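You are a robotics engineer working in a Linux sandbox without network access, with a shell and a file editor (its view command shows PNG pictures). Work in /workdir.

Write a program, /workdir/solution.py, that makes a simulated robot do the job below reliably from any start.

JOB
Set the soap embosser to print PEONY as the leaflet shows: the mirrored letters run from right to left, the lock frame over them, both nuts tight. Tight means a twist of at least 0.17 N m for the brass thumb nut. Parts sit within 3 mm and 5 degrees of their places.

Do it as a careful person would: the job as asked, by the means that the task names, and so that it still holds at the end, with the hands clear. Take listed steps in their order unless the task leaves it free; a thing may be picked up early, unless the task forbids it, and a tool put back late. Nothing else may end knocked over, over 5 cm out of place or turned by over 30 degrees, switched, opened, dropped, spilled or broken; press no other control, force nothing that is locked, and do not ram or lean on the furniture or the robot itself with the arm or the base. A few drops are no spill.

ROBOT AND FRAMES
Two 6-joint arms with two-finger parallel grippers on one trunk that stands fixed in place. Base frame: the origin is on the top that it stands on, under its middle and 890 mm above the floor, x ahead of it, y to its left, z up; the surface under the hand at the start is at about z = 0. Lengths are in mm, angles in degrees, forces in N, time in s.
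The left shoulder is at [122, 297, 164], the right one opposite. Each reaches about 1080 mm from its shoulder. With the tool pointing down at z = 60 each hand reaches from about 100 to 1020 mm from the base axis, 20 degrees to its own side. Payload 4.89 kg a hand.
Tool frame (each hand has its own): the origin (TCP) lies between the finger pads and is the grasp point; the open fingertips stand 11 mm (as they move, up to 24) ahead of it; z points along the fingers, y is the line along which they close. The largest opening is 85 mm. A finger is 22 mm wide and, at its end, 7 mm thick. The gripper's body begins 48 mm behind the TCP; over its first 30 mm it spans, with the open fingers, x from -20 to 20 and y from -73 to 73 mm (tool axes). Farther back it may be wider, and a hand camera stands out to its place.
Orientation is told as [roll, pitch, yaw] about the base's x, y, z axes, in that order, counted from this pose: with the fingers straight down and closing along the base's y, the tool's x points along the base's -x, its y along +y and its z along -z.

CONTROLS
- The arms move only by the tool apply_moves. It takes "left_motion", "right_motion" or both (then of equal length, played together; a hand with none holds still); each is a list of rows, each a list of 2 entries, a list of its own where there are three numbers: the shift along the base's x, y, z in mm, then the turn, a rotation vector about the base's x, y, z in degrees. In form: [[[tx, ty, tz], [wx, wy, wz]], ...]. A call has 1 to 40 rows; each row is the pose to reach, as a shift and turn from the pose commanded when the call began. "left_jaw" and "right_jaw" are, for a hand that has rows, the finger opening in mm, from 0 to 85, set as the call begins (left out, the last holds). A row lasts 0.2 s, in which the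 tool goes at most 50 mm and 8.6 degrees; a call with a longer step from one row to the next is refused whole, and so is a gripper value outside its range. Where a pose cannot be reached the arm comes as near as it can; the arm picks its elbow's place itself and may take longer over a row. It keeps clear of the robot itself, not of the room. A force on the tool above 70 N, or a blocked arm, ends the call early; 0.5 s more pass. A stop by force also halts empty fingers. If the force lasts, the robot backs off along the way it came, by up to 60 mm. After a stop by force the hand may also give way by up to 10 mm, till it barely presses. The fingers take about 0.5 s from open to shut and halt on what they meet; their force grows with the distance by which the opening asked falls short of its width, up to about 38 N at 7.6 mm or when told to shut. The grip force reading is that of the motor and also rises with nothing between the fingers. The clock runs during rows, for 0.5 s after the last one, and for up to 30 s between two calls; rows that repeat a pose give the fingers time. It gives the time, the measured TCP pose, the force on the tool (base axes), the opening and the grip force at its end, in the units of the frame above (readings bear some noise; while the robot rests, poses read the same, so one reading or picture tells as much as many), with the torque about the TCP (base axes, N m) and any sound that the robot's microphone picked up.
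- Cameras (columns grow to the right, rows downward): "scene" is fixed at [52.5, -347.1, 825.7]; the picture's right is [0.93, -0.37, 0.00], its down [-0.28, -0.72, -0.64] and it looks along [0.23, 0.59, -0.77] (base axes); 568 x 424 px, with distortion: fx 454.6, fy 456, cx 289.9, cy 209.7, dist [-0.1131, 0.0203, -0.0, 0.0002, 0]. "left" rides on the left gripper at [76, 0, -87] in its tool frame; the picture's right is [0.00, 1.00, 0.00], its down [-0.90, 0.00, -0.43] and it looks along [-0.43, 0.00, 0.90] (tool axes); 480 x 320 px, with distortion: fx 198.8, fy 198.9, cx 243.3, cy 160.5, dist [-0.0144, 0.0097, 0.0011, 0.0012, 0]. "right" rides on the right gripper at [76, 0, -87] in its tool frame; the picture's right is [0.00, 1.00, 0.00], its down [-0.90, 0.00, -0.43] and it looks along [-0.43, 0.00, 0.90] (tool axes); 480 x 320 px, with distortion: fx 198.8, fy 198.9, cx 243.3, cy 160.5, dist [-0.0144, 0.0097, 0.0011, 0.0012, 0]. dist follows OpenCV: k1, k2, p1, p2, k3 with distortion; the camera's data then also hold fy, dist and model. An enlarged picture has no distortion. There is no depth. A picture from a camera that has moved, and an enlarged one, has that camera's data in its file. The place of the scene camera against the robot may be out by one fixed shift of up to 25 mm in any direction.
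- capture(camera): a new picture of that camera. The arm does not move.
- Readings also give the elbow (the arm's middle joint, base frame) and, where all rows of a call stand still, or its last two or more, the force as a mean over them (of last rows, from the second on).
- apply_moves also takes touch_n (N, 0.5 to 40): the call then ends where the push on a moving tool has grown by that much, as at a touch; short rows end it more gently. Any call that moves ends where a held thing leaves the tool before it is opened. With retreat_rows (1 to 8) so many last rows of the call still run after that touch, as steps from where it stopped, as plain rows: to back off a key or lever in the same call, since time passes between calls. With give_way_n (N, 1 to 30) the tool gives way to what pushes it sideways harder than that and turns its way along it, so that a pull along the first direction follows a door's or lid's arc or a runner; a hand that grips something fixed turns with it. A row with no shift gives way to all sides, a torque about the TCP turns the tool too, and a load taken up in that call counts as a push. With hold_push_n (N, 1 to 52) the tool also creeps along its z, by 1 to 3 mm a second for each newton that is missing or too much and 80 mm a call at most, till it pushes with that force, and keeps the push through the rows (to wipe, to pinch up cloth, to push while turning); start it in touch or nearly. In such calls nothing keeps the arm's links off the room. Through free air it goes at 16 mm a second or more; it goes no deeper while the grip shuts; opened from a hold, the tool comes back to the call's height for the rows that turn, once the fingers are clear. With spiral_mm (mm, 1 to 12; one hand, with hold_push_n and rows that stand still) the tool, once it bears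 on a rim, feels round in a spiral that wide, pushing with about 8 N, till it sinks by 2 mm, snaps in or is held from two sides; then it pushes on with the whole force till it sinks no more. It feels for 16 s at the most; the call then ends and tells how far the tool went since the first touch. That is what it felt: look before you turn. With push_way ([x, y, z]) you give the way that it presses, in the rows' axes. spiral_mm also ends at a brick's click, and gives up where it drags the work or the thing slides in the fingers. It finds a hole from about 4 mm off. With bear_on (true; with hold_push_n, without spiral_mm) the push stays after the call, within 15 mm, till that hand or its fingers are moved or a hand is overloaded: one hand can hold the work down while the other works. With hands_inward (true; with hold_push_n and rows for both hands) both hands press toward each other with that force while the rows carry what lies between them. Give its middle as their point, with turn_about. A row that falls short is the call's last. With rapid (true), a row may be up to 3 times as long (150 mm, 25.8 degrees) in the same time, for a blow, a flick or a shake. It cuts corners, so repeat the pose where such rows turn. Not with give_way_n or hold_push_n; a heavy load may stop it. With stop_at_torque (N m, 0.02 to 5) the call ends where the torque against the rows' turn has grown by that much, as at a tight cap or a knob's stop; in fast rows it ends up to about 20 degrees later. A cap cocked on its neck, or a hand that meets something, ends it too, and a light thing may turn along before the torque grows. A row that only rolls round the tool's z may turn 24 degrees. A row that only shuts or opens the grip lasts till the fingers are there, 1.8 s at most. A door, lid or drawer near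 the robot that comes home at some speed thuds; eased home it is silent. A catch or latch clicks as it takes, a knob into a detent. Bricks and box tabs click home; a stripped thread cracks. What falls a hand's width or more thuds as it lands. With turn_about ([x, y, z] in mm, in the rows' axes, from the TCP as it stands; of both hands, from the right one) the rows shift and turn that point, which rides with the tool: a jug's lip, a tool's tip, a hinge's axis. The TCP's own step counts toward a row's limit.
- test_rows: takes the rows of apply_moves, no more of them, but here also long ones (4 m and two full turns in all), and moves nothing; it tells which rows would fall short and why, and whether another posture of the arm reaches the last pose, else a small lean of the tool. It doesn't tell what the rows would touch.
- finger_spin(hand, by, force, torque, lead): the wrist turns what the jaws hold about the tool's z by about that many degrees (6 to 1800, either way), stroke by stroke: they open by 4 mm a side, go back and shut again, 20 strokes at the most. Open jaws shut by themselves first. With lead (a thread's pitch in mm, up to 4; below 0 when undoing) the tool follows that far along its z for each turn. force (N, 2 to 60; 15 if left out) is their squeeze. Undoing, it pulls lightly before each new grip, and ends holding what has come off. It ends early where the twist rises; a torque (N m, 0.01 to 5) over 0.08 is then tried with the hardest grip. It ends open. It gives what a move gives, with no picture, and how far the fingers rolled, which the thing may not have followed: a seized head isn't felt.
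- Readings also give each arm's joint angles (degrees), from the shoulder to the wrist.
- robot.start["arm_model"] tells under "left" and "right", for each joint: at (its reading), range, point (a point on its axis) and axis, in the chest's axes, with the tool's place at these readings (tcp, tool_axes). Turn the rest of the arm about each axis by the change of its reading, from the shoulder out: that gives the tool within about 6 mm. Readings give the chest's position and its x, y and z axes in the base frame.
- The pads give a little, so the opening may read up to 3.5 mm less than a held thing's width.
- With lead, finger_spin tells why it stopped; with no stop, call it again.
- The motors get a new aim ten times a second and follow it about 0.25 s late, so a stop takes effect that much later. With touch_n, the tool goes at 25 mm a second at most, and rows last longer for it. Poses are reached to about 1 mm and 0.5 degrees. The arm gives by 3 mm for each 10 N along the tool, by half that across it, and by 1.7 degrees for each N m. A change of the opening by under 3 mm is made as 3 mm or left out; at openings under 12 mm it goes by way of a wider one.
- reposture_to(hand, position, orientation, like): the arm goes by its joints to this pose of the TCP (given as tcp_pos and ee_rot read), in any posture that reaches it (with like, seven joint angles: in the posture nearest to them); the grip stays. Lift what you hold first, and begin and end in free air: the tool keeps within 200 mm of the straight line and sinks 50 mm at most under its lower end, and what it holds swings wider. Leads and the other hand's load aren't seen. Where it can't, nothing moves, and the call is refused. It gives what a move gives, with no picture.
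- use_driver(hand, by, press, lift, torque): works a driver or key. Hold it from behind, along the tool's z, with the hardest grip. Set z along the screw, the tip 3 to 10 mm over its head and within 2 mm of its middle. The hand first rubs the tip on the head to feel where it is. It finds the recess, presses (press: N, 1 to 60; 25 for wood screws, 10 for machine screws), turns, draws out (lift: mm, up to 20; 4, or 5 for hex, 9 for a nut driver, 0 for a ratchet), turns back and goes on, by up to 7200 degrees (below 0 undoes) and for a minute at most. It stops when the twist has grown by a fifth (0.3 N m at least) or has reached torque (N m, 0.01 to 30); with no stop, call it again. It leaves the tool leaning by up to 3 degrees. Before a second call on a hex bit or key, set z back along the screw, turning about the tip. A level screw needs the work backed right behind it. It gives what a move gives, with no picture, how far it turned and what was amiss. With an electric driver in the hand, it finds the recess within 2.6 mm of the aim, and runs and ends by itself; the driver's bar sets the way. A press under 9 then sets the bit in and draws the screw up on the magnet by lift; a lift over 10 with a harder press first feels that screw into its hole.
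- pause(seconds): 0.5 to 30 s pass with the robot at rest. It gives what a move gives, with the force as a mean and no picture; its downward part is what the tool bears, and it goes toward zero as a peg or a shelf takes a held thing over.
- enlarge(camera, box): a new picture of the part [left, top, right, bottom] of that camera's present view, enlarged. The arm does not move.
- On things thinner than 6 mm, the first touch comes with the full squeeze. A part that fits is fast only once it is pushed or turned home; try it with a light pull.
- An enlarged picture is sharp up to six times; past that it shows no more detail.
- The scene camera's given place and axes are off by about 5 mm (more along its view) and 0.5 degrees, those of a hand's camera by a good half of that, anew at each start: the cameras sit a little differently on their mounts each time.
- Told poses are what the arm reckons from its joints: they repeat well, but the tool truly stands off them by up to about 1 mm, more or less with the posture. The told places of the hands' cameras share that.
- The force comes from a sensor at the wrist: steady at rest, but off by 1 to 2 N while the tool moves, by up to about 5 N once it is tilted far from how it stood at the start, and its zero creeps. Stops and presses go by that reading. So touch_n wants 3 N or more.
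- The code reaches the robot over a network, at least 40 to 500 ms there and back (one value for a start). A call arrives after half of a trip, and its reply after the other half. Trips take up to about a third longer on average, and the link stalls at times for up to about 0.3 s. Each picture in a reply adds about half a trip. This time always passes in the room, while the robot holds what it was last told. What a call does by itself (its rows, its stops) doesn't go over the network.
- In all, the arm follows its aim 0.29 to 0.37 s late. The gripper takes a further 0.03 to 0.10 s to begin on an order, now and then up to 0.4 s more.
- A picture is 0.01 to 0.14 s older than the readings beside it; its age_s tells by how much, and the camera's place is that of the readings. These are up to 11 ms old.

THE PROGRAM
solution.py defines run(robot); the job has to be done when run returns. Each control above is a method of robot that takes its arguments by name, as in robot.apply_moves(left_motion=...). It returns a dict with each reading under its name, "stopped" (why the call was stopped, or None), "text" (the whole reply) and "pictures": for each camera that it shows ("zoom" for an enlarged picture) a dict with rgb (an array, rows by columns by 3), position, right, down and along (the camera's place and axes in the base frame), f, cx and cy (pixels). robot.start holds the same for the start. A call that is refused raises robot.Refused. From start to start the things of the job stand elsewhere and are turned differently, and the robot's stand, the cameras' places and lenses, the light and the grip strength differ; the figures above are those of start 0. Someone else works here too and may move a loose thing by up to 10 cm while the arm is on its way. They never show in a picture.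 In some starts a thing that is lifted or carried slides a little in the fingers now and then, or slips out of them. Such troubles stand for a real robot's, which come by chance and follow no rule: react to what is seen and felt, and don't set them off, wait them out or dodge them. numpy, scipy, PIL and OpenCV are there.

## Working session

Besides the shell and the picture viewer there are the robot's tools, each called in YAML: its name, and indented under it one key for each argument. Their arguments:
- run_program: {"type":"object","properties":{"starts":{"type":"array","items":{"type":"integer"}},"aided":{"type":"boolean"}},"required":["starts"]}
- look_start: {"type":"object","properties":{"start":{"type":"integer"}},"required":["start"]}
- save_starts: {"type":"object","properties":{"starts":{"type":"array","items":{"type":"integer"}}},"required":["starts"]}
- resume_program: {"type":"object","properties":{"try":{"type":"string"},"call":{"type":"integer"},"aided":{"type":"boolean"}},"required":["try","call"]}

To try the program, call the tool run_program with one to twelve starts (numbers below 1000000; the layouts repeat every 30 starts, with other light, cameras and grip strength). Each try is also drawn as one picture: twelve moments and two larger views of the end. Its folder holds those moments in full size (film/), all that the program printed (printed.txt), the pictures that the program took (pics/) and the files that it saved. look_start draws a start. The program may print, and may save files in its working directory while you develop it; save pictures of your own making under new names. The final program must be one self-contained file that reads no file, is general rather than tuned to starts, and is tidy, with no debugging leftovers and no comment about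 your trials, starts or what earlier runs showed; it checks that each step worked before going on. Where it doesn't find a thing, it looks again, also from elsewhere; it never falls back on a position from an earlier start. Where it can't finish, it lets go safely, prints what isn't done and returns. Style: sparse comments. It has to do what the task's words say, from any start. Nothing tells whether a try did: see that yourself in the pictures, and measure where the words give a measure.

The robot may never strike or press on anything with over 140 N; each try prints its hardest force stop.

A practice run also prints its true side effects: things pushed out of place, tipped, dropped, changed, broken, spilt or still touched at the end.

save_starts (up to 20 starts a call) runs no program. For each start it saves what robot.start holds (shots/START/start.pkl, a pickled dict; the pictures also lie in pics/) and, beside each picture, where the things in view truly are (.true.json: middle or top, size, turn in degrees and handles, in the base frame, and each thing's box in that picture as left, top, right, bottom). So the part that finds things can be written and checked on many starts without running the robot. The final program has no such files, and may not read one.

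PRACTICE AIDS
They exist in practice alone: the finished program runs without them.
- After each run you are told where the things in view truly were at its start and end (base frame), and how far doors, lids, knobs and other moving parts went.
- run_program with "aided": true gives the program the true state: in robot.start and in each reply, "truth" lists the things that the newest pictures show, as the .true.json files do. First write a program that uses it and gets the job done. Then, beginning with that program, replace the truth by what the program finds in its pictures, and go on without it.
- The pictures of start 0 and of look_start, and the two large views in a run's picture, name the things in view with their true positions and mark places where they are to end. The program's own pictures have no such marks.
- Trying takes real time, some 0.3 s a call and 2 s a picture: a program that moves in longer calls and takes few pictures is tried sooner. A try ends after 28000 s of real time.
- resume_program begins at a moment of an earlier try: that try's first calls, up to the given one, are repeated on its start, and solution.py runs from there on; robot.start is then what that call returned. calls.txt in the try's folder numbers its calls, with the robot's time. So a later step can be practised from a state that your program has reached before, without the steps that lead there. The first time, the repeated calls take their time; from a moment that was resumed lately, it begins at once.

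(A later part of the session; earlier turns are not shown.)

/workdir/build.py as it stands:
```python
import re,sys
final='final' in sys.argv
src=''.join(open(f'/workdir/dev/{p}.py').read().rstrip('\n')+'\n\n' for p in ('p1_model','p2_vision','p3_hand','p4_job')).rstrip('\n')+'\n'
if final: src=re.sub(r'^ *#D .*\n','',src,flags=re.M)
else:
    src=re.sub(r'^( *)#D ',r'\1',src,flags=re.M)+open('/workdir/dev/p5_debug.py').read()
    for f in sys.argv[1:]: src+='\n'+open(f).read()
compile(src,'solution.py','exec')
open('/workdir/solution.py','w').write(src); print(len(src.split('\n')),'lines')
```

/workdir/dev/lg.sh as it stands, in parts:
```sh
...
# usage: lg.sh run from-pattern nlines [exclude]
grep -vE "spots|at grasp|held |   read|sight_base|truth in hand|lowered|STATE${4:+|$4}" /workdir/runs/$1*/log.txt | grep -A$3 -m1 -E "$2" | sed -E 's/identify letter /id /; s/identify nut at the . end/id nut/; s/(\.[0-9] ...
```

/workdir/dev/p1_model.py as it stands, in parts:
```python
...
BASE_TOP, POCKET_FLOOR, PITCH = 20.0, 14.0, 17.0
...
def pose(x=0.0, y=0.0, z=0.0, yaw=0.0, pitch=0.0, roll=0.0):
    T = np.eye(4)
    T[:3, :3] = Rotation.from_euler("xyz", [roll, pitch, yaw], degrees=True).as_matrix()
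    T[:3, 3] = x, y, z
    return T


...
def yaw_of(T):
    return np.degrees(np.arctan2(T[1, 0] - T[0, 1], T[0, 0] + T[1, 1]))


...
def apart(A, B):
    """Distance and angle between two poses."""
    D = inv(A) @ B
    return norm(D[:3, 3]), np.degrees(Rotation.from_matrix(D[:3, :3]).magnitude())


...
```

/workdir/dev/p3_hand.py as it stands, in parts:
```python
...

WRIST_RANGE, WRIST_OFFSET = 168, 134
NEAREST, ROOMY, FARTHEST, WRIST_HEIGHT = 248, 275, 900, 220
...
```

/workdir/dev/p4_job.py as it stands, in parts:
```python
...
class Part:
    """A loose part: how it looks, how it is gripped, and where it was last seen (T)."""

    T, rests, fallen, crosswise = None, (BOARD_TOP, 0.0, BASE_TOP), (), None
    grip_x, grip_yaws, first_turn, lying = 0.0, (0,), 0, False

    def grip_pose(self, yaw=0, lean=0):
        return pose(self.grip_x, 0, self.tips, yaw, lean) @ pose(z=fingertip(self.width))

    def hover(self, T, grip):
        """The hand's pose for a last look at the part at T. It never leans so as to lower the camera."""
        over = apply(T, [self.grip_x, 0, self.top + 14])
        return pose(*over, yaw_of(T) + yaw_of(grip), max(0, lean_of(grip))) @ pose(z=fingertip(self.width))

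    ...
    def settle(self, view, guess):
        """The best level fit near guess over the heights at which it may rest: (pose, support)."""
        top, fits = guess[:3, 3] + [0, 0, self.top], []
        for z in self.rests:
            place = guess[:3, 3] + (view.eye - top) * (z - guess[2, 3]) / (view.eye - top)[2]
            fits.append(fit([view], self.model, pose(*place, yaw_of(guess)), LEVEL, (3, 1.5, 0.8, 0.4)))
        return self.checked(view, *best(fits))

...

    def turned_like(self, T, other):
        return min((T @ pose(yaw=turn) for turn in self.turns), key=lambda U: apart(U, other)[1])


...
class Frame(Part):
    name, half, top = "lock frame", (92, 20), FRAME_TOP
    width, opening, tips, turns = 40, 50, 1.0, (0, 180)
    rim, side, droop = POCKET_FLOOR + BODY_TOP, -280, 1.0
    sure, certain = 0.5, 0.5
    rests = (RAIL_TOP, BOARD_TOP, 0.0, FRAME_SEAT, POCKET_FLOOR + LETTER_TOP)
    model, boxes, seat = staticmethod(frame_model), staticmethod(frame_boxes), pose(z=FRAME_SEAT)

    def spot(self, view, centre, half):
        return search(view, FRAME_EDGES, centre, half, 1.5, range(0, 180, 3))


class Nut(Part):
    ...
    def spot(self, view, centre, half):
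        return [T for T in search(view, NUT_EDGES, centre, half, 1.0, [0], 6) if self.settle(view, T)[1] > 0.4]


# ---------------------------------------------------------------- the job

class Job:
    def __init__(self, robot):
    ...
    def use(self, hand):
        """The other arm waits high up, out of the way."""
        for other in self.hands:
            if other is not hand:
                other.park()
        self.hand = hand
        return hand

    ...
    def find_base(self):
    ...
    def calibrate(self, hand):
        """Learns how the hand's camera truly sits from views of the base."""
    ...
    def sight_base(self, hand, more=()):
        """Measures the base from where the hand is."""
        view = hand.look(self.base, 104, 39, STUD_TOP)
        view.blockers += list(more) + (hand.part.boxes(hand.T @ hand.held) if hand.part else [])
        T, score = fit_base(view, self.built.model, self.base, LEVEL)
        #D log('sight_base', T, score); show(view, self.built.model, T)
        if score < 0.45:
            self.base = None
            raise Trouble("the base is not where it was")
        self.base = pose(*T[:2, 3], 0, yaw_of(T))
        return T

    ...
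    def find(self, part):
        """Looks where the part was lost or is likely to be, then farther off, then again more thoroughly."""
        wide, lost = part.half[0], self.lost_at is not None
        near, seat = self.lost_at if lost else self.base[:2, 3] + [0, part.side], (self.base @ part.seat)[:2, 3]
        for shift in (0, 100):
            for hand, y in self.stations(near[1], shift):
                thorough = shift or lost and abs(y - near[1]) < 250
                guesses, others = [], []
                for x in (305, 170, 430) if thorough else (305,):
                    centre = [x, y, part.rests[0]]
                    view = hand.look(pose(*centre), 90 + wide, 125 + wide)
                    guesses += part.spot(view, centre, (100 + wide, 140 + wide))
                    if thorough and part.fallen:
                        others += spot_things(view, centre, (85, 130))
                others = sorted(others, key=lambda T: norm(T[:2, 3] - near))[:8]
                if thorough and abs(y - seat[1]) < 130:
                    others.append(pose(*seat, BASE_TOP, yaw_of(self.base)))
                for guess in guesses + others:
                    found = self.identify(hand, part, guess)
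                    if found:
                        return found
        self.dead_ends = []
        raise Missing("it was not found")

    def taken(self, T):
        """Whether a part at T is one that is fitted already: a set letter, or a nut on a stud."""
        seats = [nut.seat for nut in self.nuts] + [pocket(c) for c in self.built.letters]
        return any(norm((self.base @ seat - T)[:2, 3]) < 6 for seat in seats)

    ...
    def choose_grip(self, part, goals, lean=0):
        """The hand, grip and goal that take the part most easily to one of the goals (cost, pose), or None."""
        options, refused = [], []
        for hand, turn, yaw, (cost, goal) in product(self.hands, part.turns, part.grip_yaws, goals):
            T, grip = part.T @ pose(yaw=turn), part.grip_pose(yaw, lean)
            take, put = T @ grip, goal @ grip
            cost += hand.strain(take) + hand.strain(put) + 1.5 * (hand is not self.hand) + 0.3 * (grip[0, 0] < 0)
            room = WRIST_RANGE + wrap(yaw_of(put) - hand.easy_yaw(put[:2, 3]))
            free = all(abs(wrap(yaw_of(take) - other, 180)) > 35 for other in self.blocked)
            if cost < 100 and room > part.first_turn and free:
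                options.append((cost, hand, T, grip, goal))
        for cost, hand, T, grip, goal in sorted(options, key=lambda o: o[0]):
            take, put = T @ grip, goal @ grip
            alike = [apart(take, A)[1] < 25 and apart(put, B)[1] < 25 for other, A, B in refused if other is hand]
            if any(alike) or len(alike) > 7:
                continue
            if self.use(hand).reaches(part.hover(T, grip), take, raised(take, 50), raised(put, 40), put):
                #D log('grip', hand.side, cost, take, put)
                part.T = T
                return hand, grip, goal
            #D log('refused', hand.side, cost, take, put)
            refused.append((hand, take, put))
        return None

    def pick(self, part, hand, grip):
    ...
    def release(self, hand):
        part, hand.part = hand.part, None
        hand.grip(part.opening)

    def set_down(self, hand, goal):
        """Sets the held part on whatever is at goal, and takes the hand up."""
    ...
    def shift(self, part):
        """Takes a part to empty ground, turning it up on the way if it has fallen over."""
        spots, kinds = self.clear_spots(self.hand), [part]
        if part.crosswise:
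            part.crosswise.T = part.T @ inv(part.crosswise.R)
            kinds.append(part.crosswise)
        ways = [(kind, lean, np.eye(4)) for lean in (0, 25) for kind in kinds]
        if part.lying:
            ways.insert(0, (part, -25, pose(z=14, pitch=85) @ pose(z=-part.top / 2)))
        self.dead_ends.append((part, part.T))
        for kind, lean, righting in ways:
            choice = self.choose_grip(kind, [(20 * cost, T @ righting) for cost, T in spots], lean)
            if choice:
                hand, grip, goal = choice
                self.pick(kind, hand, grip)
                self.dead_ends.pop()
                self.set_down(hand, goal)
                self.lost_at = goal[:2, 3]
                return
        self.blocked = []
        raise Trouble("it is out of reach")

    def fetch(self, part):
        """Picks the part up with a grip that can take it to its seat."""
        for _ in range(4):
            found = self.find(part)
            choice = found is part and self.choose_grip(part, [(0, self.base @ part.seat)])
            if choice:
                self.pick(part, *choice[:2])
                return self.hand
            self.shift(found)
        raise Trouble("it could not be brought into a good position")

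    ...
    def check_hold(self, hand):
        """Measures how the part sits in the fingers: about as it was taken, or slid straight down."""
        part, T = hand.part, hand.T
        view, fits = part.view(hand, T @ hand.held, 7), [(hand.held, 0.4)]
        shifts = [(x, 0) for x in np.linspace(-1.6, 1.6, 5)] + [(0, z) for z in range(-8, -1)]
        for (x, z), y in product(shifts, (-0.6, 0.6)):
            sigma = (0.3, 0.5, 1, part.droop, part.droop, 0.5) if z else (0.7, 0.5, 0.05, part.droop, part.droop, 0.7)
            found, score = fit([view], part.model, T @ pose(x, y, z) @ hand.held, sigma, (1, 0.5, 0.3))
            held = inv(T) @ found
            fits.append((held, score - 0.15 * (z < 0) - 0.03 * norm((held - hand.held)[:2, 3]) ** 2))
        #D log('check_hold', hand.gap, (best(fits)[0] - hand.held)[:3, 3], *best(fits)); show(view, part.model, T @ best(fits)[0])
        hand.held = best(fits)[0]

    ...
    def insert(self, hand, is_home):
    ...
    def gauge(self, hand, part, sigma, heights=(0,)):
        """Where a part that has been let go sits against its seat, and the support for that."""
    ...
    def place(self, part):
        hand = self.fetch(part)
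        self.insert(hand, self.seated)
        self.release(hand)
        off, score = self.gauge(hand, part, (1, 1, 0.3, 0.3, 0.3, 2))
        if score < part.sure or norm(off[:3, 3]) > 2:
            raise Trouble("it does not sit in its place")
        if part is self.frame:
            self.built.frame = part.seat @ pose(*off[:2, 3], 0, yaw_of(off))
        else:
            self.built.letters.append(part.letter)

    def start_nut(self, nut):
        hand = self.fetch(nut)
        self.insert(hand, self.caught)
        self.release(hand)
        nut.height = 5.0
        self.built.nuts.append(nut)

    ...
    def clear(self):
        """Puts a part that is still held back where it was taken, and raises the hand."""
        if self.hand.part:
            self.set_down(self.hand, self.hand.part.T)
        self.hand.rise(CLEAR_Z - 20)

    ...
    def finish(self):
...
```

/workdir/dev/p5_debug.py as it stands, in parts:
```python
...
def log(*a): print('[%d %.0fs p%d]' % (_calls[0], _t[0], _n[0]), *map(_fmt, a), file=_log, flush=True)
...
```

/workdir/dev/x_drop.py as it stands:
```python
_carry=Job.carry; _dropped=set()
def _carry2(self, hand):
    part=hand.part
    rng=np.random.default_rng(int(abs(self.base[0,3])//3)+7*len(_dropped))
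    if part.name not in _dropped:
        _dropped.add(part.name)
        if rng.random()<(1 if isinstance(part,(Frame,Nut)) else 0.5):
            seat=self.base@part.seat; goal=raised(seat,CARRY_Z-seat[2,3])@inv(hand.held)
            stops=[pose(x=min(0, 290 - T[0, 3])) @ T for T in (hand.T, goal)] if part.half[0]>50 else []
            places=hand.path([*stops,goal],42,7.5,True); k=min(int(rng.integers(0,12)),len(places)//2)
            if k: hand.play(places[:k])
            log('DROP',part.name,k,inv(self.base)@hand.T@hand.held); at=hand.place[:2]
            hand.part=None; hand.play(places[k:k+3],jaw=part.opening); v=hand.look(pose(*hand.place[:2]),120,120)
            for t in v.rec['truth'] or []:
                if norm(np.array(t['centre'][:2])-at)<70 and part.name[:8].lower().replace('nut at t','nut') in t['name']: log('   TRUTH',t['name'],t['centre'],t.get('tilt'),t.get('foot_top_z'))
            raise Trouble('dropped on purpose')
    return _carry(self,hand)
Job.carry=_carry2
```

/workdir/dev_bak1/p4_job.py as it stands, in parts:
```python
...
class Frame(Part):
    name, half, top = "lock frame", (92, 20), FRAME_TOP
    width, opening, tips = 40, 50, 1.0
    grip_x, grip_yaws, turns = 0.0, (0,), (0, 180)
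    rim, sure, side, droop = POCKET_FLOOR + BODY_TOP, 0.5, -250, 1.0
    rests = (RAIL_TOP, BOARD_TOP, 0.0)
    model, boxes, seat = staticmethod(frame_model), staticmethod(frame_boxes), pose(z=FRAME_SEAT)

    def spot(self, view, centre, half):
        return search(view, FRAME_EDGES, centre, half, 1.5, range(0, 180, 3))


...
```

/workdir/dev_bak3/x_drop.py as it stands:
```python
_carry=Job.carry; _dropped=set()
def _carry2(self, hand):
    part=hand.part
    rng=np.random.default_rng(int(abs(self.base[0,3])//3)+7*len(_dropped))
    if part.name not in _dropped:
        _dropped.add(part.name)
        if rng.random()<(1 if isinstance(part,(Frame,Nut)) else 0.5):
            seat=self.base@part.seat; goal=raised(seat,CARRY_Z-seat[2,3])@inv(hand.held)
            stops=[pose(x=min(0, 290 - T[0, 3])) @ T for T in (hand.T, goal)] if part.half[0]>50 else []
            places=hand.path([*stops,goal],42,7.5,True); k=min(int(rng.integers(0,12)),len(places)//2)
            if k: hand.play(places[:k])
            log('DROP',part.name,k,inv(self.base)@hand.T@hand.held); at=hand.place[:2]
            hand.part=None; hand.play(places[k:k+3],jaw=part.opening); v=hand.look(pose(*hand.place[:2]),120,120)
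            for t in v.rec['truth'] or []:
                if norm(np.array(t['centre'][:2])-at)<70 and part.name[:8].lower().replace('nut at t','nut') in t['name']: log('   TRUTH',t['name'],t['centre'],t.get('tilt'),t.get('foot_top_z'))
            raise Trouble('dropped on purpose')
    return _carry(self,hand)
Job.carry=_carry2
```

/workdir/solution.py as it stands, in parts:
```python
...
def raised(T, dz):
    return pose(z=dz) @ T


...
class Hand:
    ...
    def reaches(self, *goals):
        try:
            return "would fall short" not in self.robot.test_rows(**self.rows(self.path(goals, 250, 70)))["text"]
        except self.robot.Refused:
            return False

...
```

```bash
cd /workdir; python - <<'EOF'
def sub(s,a,b):
    assert s.count(a)==1,(s.count(a),a); return s.replace(a,b)
s=open('dev/p4_job.py').read()
s=sub(s,'''        shifts = [(x, 0) for x in np.linspace(-1.6, 1.6, 5)] + [(0, z) for z in range(-8, -1)]
        for (x, z), y in product(shifts, (-0.6, 0.6)):''','''        shifts = [(x, 0) for x in np.linspace(-2.4, 2.4, 7)] + [(0, z) for z in range(-8, -1)]
        for (x, z), y in product(shifts, (-1.2, 0, 1.2)):''')
s=sub(s,"score - 0.15 * (z < 0) - 0.03 * norm","score - 0.12 * (z < 0) - 0.015 * norm")
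s=sub(s,"[(hand.held, 0.4)]","[(hand.held, 0.38)]")
s=sub(s,"        if score < 0.45:\n            self.base = None","        if score < (0.3 if apart(T, self.base)[0] < 2 else 0.45):\n            self.base = None")
s=sub(s,"width, opening, tips, turns = 40, 50, 1.0, (0, 180)\n","width, opening, tips = 40, 50, 1.0\n    turns = grip_yaws = (0, 180)\n")
s=sub(s,"pose(self.grip_x, 0, self.tips, yaw, lean) @","pose(self.grip_x, 0, self.tips + max(0, lean) / 10, yaw, lean) @")
s=sub(s,"for lean in (0, 25) for kind","for lean in (0, 25, 40) for kind")
s=sub(s,"    grip_x, grip_yaws, first_turn, lying = 0.0, (0,), 0, False\n","    grip_x, grip_yaws, first_turn, lying, doubted = 0.0, (0,), 0, False, False\n")
s=sub(s,'''    def turned_like(self, T, other):''','''    def is_in(self, seat):
        distance, angle = apart(self.turned_like(self.T, seat), seat)
        return distance < 3 and angle < 4 and not self.doubted

    def turned_like(self, T, other):''')
s=sub(s,'''if self.settle(view, T)[1] > 0.4]

''','''if self.settle(view, T)[1] > 0.4]

    def is_in(self, seat):
        return norm((self.T - seat)[:2, 3]) < 6

''')
s=sub(s,'''                if thorough and abs(y - seat[1]) < 130:
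                    others.append(pose(*seat, BASE_TOP, yaw_of(self.base)))
''','''                if thorough and abs(y - seat[1, 3]) < 130:
                    guesses.insert(0, seat)
''')
s=sub(s,"(self.base @ part.seat)[:2, 3]\n        for shift","self.base @ part.seat\n        for shift")
s=sub(s,"seats = [nut.seat for nut in self.nuts] + [pocket","seats = [nut.seat for nut in self.built.nuts] + [pocket")
s=sub(s,'''        """Picks the part up with a grip that can take it to its seat."""
        for _ in range(4):
            found = self.find(part)
            choice = found is part and self.choose_grip(part, [(0, self.base @ part.seat)])
            if choice:
                self.pick(part, *choice[:2])
                return self.hand
''','''        """Picks the part up with a grip that can take it to its seat; False if it is there already."""
        for _ in range(4):
            found, seat = self.find(part), self.base @ part.seat
            if found is part and part.is_in(seat):
                return False
            choice = found is part and self.choose_grip(part, [(0, seat)])
            if choice:
                self.pick(part, *choice[:2])
                return True
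''')
s=sub(s,'''        hand = self.fetch(part)
        self.insert(hand, self.seated)
        self.release(hand)
        off, score = self.gauge(hand, part, (1, 1, 0.3, 0.3, 0.3, 2))
        if score < part.sure or norm(off[:3, 3]) > 2:
            raise''','''        if self.fetch(part):
            self.insert(self.hand, self.seated)
            self.release(self.hand)
        off, score = self.gauge(self.hand, part, (1, 1, 0.3, 0.3, 0.3, 2))
        part.doubted = score < part.sure or norm(off[:3, 3]) > 2
        if part.doubted:
            raise''')
s=sub(s,'''        hand = self.fetch(nut)
        self.insert(hand, self.caught)
        self.release(hand)
''','''        if self.fetch(nut):
            self.insert(self.hand, self.caught)
            self.release(self.hand)
''')
open('dev/p4_job.py','w').write(s)
s=open('dev/p3_hand.py').read()
s=sub(s,"WRIST_RANGE, WRIST_OFFSET = 168, 134","WRIST_RANGE, WRIST_OFFSET = 162, 134")
open('dev/p3_hand.py','w').write(s)
EOF
cat > dev/x_dead.py <<'EOF'
def run(robot):
    j=Job(robot); j.find_base()
    for h in j.hands: j.calibrate(h)
    k=int(abs(j.base[0,3]))%2
    def plant(part,x,y,yaw):
        found=j.find(part)
        for lean in (25,40):
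            c=j.choose_grip(part,[(abs(a)/30,pose(x,y,0,yaw+a)) for a in (0,20,-20,45,-45,180,160,200)],lean)
            if c: break
        else: return log('NO PLANT')
        j.pick(part,*c[:2]); j.set_down(c[0],c[2]); log('PLANTED',part.name,c[2]); j.lost_at=np.array([x+60,y]); return True
    for part,x,y,yaw in [[(j.nuts[0],195,-470,-20),(j.blocks[0],195,400,0)],[(j.nuts[0],180,-380,20),(j.blocks[0],200,500,30)]][k]:
        try:
            j.lost_at=None
            if not plant(part,x,y,yaw): continue
        except (Trouble,robot.Refused) as t: log('PLANT FAIL',t); j.clear(); continue
        for _ in range(3):
            try:
                j.clear(); j.fetch(part); log('FETCHED',part.name); j.set_down(j.hand,part.T); break
            except (Trouble,robot.Refused) as t: log('FAIL',t); j.lost_at=j.hand.place[:2]
    j.finish()
EOF
python build.py dev/x_dead.py;  awk 'length>120 && !/#D/ {print FILENAME": "FNR}' dev/p[1-4]*.py
```

```text
1438 lines
```

run_program:
  starts: [13,16,27,22]

```text
start 13: the program crashed; ended at 238 s after 106 calls; force stops 0; side effects: st p is still touched; picture: runs/035_start13/film.png
truly, at the start (base frame, mm): embosser base middle [284.0, -66.0, 18.0], turned 60.0 degrees; letter p block middle [349.0, 122.0, 21.0], turned -98.0 degrees; letter e block middle [314.0, 229.0, 21.0], turned -155.0 degrees; letter o block middle [270.0, 130.0, 21.0], turned -98.0 degrees; letter n block middle [363.0, 266.0, 21.0], turned -93.0 degrees; letter y block middle [312.0, 174.0, 21.0], turned 142.0 degrees; lock frame middle [359.0, -357.0, 19.0], turned -95.0 degrees; brass thumb nut middle [306.0, -282.0, 16.0], turned 162.0 degrees; brass thumb nut middle [264.0, -355.0, 16.0], turned 42.0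 degrees; soap loaf middle [608.0, -354.0, 49.0], turned 14.0 degrees; soap embosser leaflet middle [562.0, 61.0, 133.0], turned -87.0 degrees; soap loaf middle [579.0, -261.0, 49.0], turned 14.0 degrees; scrap tub middle [650.0, -590.0, 40.0], turned -87.0 degrees; letter t block middle [359.0, 218.0, 21.0], turned -100.0 degrees; letter board middle [316.0, 198.0, 4.0], turned -96.0 degrees; letter l block middle [274.0, 178.0, 21.0], turned -94.0 degrees
truly, at the end (base frame, mm): embosser base middle [284.0, -66.0, 18.0], turned 60.0 degrees; letter p block middle [195.0, 400.0, 56.0], turned 0.0 degrees; letter e block middle [314.0, 229.0, 21.0], turned -155.0 degrees; letter o block middle [270.0, 130.0, 21.0], turned -98.0 degrees; letter n block middle [363.0, 266.0, 21.0], turned -93.0 degrees; letter y block middle [312.0, 174.0, 21.0], turned 142.0 degrees; lock frame middle [359.0, -357.0, 19.0], turned -95.0 degrees; brass thumb nut middle [306.0, -281.0, 16.0], turned 161.0 degrees; wire drying rack middle [254.0, 456.0, 11.0], turned -89.0 degrees; letter m block middle [284.0, 273.0, 21.0], turned -93.0 degrees; letter l block middle [274.0, 178.0, 21.0], turned -94.0 degrees; letter board middle [316.0, 198.0, 4.0], turned -96.0 degrees; letter t block middle [359.0, 218.0, 21.0], turned -100.0 degrees; sponge middle [550.0, 630.0, 16.0]
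truly, parts that move: soap box flap turns from 0 (shut) to 135 (open) degrees: 135 at the start, 135 to 135 on the way, 135 at the end
Traceback (most recent call last):
  File "solution.py", line 1431, in run
    if not plant(part,x,y,yaw): continue
           ~~~~~^^^^^^^^^^^^^^
  File "solution.py", line 1427, in plant
    j.pick(part,*c[:2]); j.set_down(c[0],c[2]); log('PLANTED',part.name,c[2]); j.lost_at=np.array([x+60,y]); return True
                         ~~~~~~~~~~^^^^^^^^^^^
  File "solution.py", line 1110, in set_down
    hand.move(raised(put, 30), raised(put, 12))
    ~~~~~~~~~^^^^^^^^^^^^^^^^^^^^^^^^^^^^^^^^^^
  File "solution.py", line 666, in move
    raise Trouble(f"the {self.side} arm did not get there: {self.readings['stopped']}")
<run_path>.Trouble: the right arm did not get there: None

During handling of the above exception, another exception occurred:

Traceback (most recent call last):
  File "solution.py", line 1432, in run
    except (Trouble,robot.Refused) as t: log('PLANT FAIL',t); j.clear(); continue
                                                              ~~~~~~~^^
  File "solution.py", line 1317, in clear
    self.set_down(self.hand, self.hand.part.T)
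    ~~~~~~~~~~~~~^^^^^^^^^^^^^^^^^^^^^^^^^^^^^
  File "solution.py", line 1106, in set_down
    hand.lift(CARRY_Z)
    ~~~~~~~~~^^^^^^^^^
  File "solution.py", line 681, in lift
    self.rise(self.place[2] + height - (self.T @ self.held)[2, 3])
    ~~~~~~~~~^^^^^^^^^^^^^^^^^^^^^^^^^^^^^^^^^^^^^^^^^^^^^^^^^^^^^
  File "solution.py", line 677, in rise
    self.move(raised(self.T, height - self.place[2]))
    ~~~~~~~~~^^^^^^^^^^^^^^^^^^^^^^^^^^^^^^^^^^^^^^^^
  File "solution.py", line 666, in move
    raise Trouble(f"the {self.side} arm did not get there: {self.readings['stopped']}")
<run_path>.Trouble: the right arm did not get there: None

start 16: the program ran to its end; ended at 712 s after 224 calls; force stops 0; side effects: none; picture: runs/035_start16/film.png
truly, at the start (base frame, mm): embosser base middle [298.0, 9.0, 18.0], turned 120.0 degrees; letter p block middle [349.0, 216.0, 21.0], turned 34.0 degrees; letter e block middle [251.0, 276.0, 21.0], turned -90.0 degrees; letter o block middle [274.0, 192.0, 21.0], turned -153.0 degrees; letter n block middle [299.0, 248.0, 21.0], turned -175.0 degrees; letter y block middle [293.0, 300.0, 21.0], turned -155.0 degrees; lock frame middle [340.0, -317.0, 19.0], turned -90.0 degrees; brass thumb nut middle [260.0, -275.0, 16.0], turned -15.0 degrees; brass thumb nut middle [250.0, -357.0, 16.0], turned -90.0 degrees; soap loaf middle [608.0, -304.0, 49.0], turned 14.0 degrees; scrap tub middle [650.0, -540.0, 40.0], turned -87.0 degrees; soap crumb middle [631.0, -515.0, 6.0], turned 70.0 degrees; soap embosser leaflet middle [578.0, 92.0, 133.0], turned -98.0 degrees; soap crumb middle [620.0, -545.0, 6.0], turned 150.0 degrees; soap loaf middle [579.0, -211.0, 49.0], turned 14.0 degrees; rubber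 stamp middle [620.0, -690.0, 36.0], turned -90.0 degrees
truly, at the end (base frame, mm): embosser base middle [298.0, 9.0, 18.0], turned 120.0 degrees; letter p block middle [211.0, 504.0, 13.0], turned 11.0 degrees; letter e block middle [251.0, 276.0, 21.0], turned -90.0 degrees; letter o block middle [274.0, 192.0, 21.0], turned -153.0 degrees; letter n block middle [299.0, 248.0, 21.0], turned -175.0 degrees; letter y block middle [293.0, 300.0, 21.0], turned -155.0 degrees; lock frame middle [340.0, -317.0, 19.0], turned -90.0 degrees; brass thumb nut middle [182.0, -380.0, 8.0], turned -18.0 degrees; brass thumb nut middle [250.0, -357.0, 16.0], turned -91.0 degrees
Not done: setting the letter P; setting the letter E; setting the letter O; setting the letter N; setting the letter Y; laying the lock frame; starting the nut at the P end; starting the nut at the Y end; tightening the nut at the P end; tightening the nut at the Y end

start 27: the program ran to its end; ended at 856 s after 306 calls; force stops 0; side effects: none; picture: runs/035_start27/film.png
truly, at the start (base frame, mm): embosser base middle [270.0, -50.0, 18.0], turned -43.0 degrees; letter p block middle [339.0, 124.0, 21.0], turned -89.0 degrees; letter e block middle [274.0, 222.0, 21.0], turned 57.0 degrees; letter o block middle [260.0, 119.0, 21.0], turned -89.0 degrees; letter n block middle [322.0, 267.0, 21.0], turned -151.0 degrees; letter y block middle [351.0, 164.0, 21.0], turned -112.0 degrees; lock frame middle [337.0, -365.0, 19.0], turned -91.0 degrees; brass thumb nut middle [279.0, -297.0, 16.0], turned -55.0 degrees; brass thumb nut middle [257.0, -423.0, 16.0], turned -36.0 degrees; soap embosser leaflet middle [560.0, 80.0, 133.0], turned -91.0 degrees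; soap loaf middle [608.0, -354.0, 49.0], turned 14.0 degrees; soap loaf middle [579.0, -261.0, 49.0], turned 14.0 degrees; letter t block middle [334.0, 219.0, 21.0], turned -91.0 degrees; letter board middle [296.0, 193.0, 4.0], turned -87.0 degrees; lock frame board middle [297.0, -364.0, 8.0], turned -91.0 degrees; letter l block middle [257.0, 167.0, 21.0], turned -85.0 degrees
truly, at the end (base frame, mm): embosser base middle [270.0, -50.0, 18.0], turned -43.0 degrees; letter p block middle [212.0, 505.0, 26.0], turned -1.0 degrees; letter e block middle [274.0, 222.0, 21.0], turned 57.0 degrees; letter o block middle [260.0, 119.0, 21.0], turned -89.0 degrees; letter n block middle [322.0, 267.0, 21.0], turned -151.0 degrees; letter y block middle [351.0, 164.0, 21.0], turned -112.0 degrees; lock frame middle [339.0, -366.0, 19.0], turned -90.0 degrees; brass thumb nut middle [181.0, -379.0, 8.0], turned -55.0 degrees; brass thumb nut middle [261.0, -426.0, 16.0], turned -35.0 degrees
truly, parts that move: soap box flap turns from 0 (shut) to 135 (open) degrees: 135 at the start, 135 to 135 on the way, 135 at the end
Not done: setting the letter P; setting the letter E; setting the letter O; setting the letter N; setting the letter Y; laying the lock frame; starting the nut at the P end; starting the nut at the Y end; tightening the nut at the P end; tightening the nut at the Y end

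start 22: the program ran to its end; ended at 550 s after 205 calls; force stops 0; side effects: none; picture: runs/035_start22/film.png
truly, at the start (base frame, mm): embosser base middle [295.0, -52.0, 18.0], turned -117.0 degrees; letter p block middle [351.0, 123.0, 21.0], turned -94.0 degrees; letter e block middle [308.0, 232.0, 21.0], turned -37.0 degrees; letter o block middle [271.0, 126.0, 21.0], turned -94.0 degrees; letter n block middle [341.0, 272.0, 21.0], turned 140.0 degrees; letter y block middle [353.0, 170.0, 21.0], turned -90.0 degrees; lock frame middle [357.0, -346.0, 19.0], turned -97.0 degrees; brass thumb nut middle [272.0, -296.0, 16.0], turned -97.0 degrees; brass thumb nut middle [261.0, -413.0, 16.0], turned 72.0 degrees; soap loaf middle [608.0, -354.0, 49.0], turned 14.0 degrees; soap embosser leaflet middle [571.0, 88.0, 133.0], turned -83.0 degrees; soap loaf middle [579.0, -261.0, 49.0], turned 14.0 degrees; scrap tub middle [650.0, -590.0, 40.0], turned -87.0 degrees; soap crumb middle [631.0, -565.0, 6.0], turned 70.0 degrees; soap crumb middle [620.0, -595.0, 6.0], turned 150.0 degrees; letter t block middle [355.0, 218.0, 21.0], turned -96.0 degrees
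truly, at the end (base frame, mm): embosser base middle [295.0, -52.0, 18.0], turned -117.0 degrees; letter p block middle [215.0, 506.0, 26.0], turned -3.0 degrees; letter e block middle [308.0, 232.0, 21.0], turned -37.0 degrees; letter o block middle [271.0, 126.0, 21.0], turned -94.0 degrees; letter n block middle [341.0, 272.0, 21.0], turned 140.0 degrees; letter y block middle [353.0, 170.0, 21.0], turned -90.0 degrees; lock frame middle [357.0, -346.0, 19.0], turned -97.0 degrees; brass thumb nut middle [180.0, -380.0, 8.0], turned -97.0 degrees; brass thumb nut middle [262.0, -413.0, 16.0], turned 72.0 degrees
truly, parts that move: soap box flap turns from 0 (shut) to 135 (open) degrees: 135 at the start, 135 to 135 on the way, 135 at the end
Not done: setting the letter P; setting the letter E; setting the letter O; setting the letter N; setting the letter Y; laying the lock frame; starting the nut at the P end; starting the nut at the Y end; tightening the nut at the P end; tightening the nut at the Y end
```

```bash
cd /workdir; for r in 13 16 22 27; do echo == $r; grep -E "PLANT|FAIL|FETCHED|TROUBLE|\] grip|set down|hover" runs/035_start$r/log.txt | sed -E 's/(\.[0-9])[0-9]([ >])/\1\2/g; s/ -?0\.0 -?0\.0>/>/g; s/ -?0\.0>/>/g; s/^\[([0-9]+) [0-9]+s /[\1 /' | cut -c1-120 | uniq | head -26; grep -c refused runs/035_start$r/log.txt; done
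```

```text
== 13
[33 p14] grip left 3.1 <271.8 -346.9 37.2 | 45.0 25.0> <204.2 -465.7 29.2 | 25.0 25.0>
[35 p15] hover <264.2 -354.8 8.0 |> 0.96
[43 p15] set down <195.2 -470.0 -0.0 | -20.0 -0.2 0.1> 25.00
[45 p15] PLANTED nut at the P end <195.0 -470.0 0.0 | -20.0>
[54 p20] grip right 1.7 <205.6 -473.0 29.2 | -20.0 25.0> <192.0 -201.8 37.2 | 90.0 25.0>
[56 p21] hover <196.3 -469.8 -0.0 | 160.0> 0.70
[64 p21] set down <192.2 -211.9 -0.2 | -90.2 0.1> 24.30
[72 p26] grip right 0.3 <307.0 -281.7 37.0 | -5.0> <245.9 -134.2 58.0 | 15.2>
[74 p27] hover <306.9 -281.8 8.0 | -140.0> 0.93
[79 p27] FETCHED nut at the P end
[82 p27] set down <306.7 -281.0 7.7 | -140.1 -0.1> 24.30
[90 p29] grip right 3.6 <348.7 114.3 42.4 | -97.3 25.0> <202.2 400.0 34.4 | 0.0 25.0>
[92 p30] hover <349.8 122.0 7.9 | -97.6> 0.88
[99 p30] TROUBLE the right arm did not get there: None
[99 p30] PLANT FAIL the right arm did not get there: None
[100 p30] TROUBLE the right arm did not get there: None
2
== 16
[33 p14] grip left 2.1 <269.4 -272.3 37.3 | 20.0 25.0> <189.5 -376.5 29.2 | 20.0 25.0>
[35 p15] hover <258.6 -275.0 8.0 | 21.9> 0.92
[43 p15] set down <180.2 -380.3 0.1 | 20.0 -0.2> 24.80
[45 p15] PLANTED nut at the P end <180.0 -380.0 0.0 | 20.0>
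[54 p19] grip left 2.0 <249.6 -357.9 37.0 | -60.0> <335.8 -59.0 58.0 | -60.3>
[56 p20] hover <249.3 -357.1 8.0 | -56.8> 0.87
[61 p20] FETCHED nut at the P end
[64 p20] set down <249.6 -357.2 7.9 | -56.9> 24.80
[69 p22] grip left 0.1 <353.7 219.9 42.4 | 33.2 25.0> <206.2 503.6 34.4 | 30.0 25.0>
[71 p23] hover <347.8 216.2 8.0 | 33.6> 0.90
[79 p23] set down <199.9 500.5 15.3 | 29.8 0.4> 19.10
[81 p23] PLANTED letter P <200.0 500.0 0.0 | 30.0>
[87 p28] grip left 3.8 <215.3 506.0 34.4 | 12.4 25.0> <356.0 213.2 42.4 | 90.0 25.0>
[89 p29] hover <208.3 504.2 0.0 | 12.2> 0.90
[91 p29] TROUBLE the fingers met something on the way down
[91 p29] FAIL the fingers met something on the way down
[100 p34] TROUBLE it is out of reach
[100 p34] FAIL it is out of reach
[204 p123] grip left 3.3 <215.9 505.9 34.4 | 13.2 25.0> <336.0 211.2 42.4 | 90.0 25.0>
[206 p124] hover <208.7 503.7 0.0 | 12.1> 0.84
[208 p124] TROUBLE the fingers met something on the way down
[208 p124] FAIL the fingers met something on the way down
8
== 22
[33 p14] grip left 2.1 <281.0 -291.1 37.2 | 20.0 25.0> <189.5 -376.5 29.2 | 20.0 25.0>
[35 p15] hover <272.2 -294.1 8.0 | 20.0> 0.92
[43 p15] set down <180.4 -379.9 -0.0 | 19.9 -0.1> 24.80
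[45 p15] PLANTED nut at the P end <180.0 -380.0 0.0 | 20.0>
[54 p19] grip left 2.5 <259.8 -412.1 37.0 | -75.0> <259.9 -120.2 58.0 | -71.7>
[56 p20] hover <261.4 -411.9 7.9 | -119.7> 0.88
[61 p20] FETCHED nut at the P end
[64 p20] set down <261.4 -411.7 7.8 | -119.5 -0.1 -0.2> 24.80
[69 p22] grip left 0.6 <349.6 116.0 42.4 | -94.2 25.0> <206.2 503.6 34.4 | 30.0 25.0>
[71 p23] hover <351.2 124.3 8.0 | -94.2> 0.79
[79 p23] set down <199.7 500.3 15.0 | 29.6 0.2 -0.1> 18.90
[81 p23] PLANTED letter P <200.0 500.0 0.0 | 30.0>
[87 p28] grip left 2.9 <213.7 507.3 40.1 | -2.8 25.0> <190.0 282.8 48.1 | -90.0 25.0>
[89 p29] hover <207.9 526.3 19.9 | 72.7> 0.65
[89 p29] TROUBLE it is not where it was
[89 p29] FAIL it is not where it was
[102 p38] grip left 2.9 <225.9 518.3 38.3 | 82.3 40.0> <190.0 279.6 46.3 | -90.0 40.0>
[104 p39] hover <225.8 507.2 0.0 | 80.0> 0.00
[104 p39] TROUBLE it is not where it was
[104 p39] FAIL it is not where it was
[192 p113] TROUBLE it was not found
[192 p113] FAIL it was not found
7
== 27
[33 p14] grip left 2.1 <287.6 -293.4 37.3 | 20.0 25.0> <189.5 -376.5 29.2 | 20.0 25.0>
[35 p15] hover <277.1 -297.1 8.0 | 20.0> 0.92
[43 p15] set down <178.9 -380.2 0.3 | 20.0 -0.1> 24.00
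[45 p15] PLANTED nut at the P end <180.0 -380.0 0.0 | 20.0>
[54 p19] grip left 2.6 <260.2 -425.6 37.0 | -60.0> <326.5 -102.7 58.0 | -43.0>
[56 p20] hover <259.5 -425.1 8.0 | -60.5> 0.91
[61 p20] FETCHED nut at the P end
[64 p20] set down <259.4 -425.6 8.2 | -60.6 -0.2 0.1> 24.80
[69 p22] grip left 0.1 <339.0 117.1 42.4 | -89.0 25.0> <206.2 503.6 34.4 | 30.0 25.0>
[71 p23] hover <339.1 124.5 8.0 | -89.0> 0.86
[79 p23] set down <199.2 501.1 14.8 | 29.9 -0.2 -0.1> 19.20
[81 p23] PLANTED letter P <200.0 500.0 0.0 | 30.0>
[87 p28] grip left 4.2 <216.6 505.7 48.1 | -0.6 25.0> <366.0 357.1 48.1 | 90.0 25.0>
[89 p29] hover <202.1 508.8 19.9 | 1.0> 0.53
[89 p29] TROUBLE it is not where it was
[89 p29] FAIL it is not where it was
[177 p103] TROUBLE it was not found
[177 p103] FAIL it was not found
[298 p210] TROUBLE it was not found
[298 p210] FAIL it was not found
3
```

```bash
cd /workdir; python - <<'EOF'
def sub(s,a,b):
    assert s.count(a)==1,(s.count(a),a); return s.replace(a,b)
s=open('dev/p4_job.py').read()
s=sub(s,'''            if self.use(hand).reaches(part.hover(T, grip), take, raised(take, 50), raised(put, 40), put):''','''            margin = pose(-4, 0, -5) @ take
            if self.use(hand).reaches(part.hover(T, grip), take, margin, raised(take, 50), raised(put, 40), put):''')
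open('dev/p4_job.py','w').write(s)
EOF
python build.py final; python - <<'EOF'
import ast,re,collections
src=open('/workdir/solution.py').read(); t=ast.parse(src)
words=collections.Counter(re.findall(r'[A-Za-z_]\w*',src))
names=set()
for n in ast.walk(t):
    if isinstance(n,(ast.FunctionDef,ast.ClassDef)): names.add(n.name)
    if isinstance(n,ast.Name) and isinstance(n.ctx,ast.Store): names.add(n.id)
    if isinstance(n,ast.Attribute) and isinstance(n.ctx,ast.Store): names.add(n.attr)
    if isinstance(n,ast.arg): names.add(n.arg)
    if isinstance(n,ast.alias): names.add((n.asname or n.name))
print([n for n in names if words[n]<2])
for f in ast.walk(t):
    if isinstance(f,ast.FunctionDef):
        st={n.id for n in ast.walk(f) if isinstance(n,ast.Name) and isinstance(n.ctx,ast.Store)}|{a.arg for a in f.args.args}
        ld={n.id for n in ast.walk(f) if isinstance(n,ast.Name) and isinstance(n.ctx,ast.Load)}
        u=st-ld-{'_','self'}
        if u: print(f.name,u)
print(max(map(len,src.split('\n'))))
EOF
python build.py dev/x_drop.py
```

```text
1332 lines
['run']
frame_model {'eye'}
nut_model {'eye'}
is_at {'view', 'T'}
119
1436 lines
```

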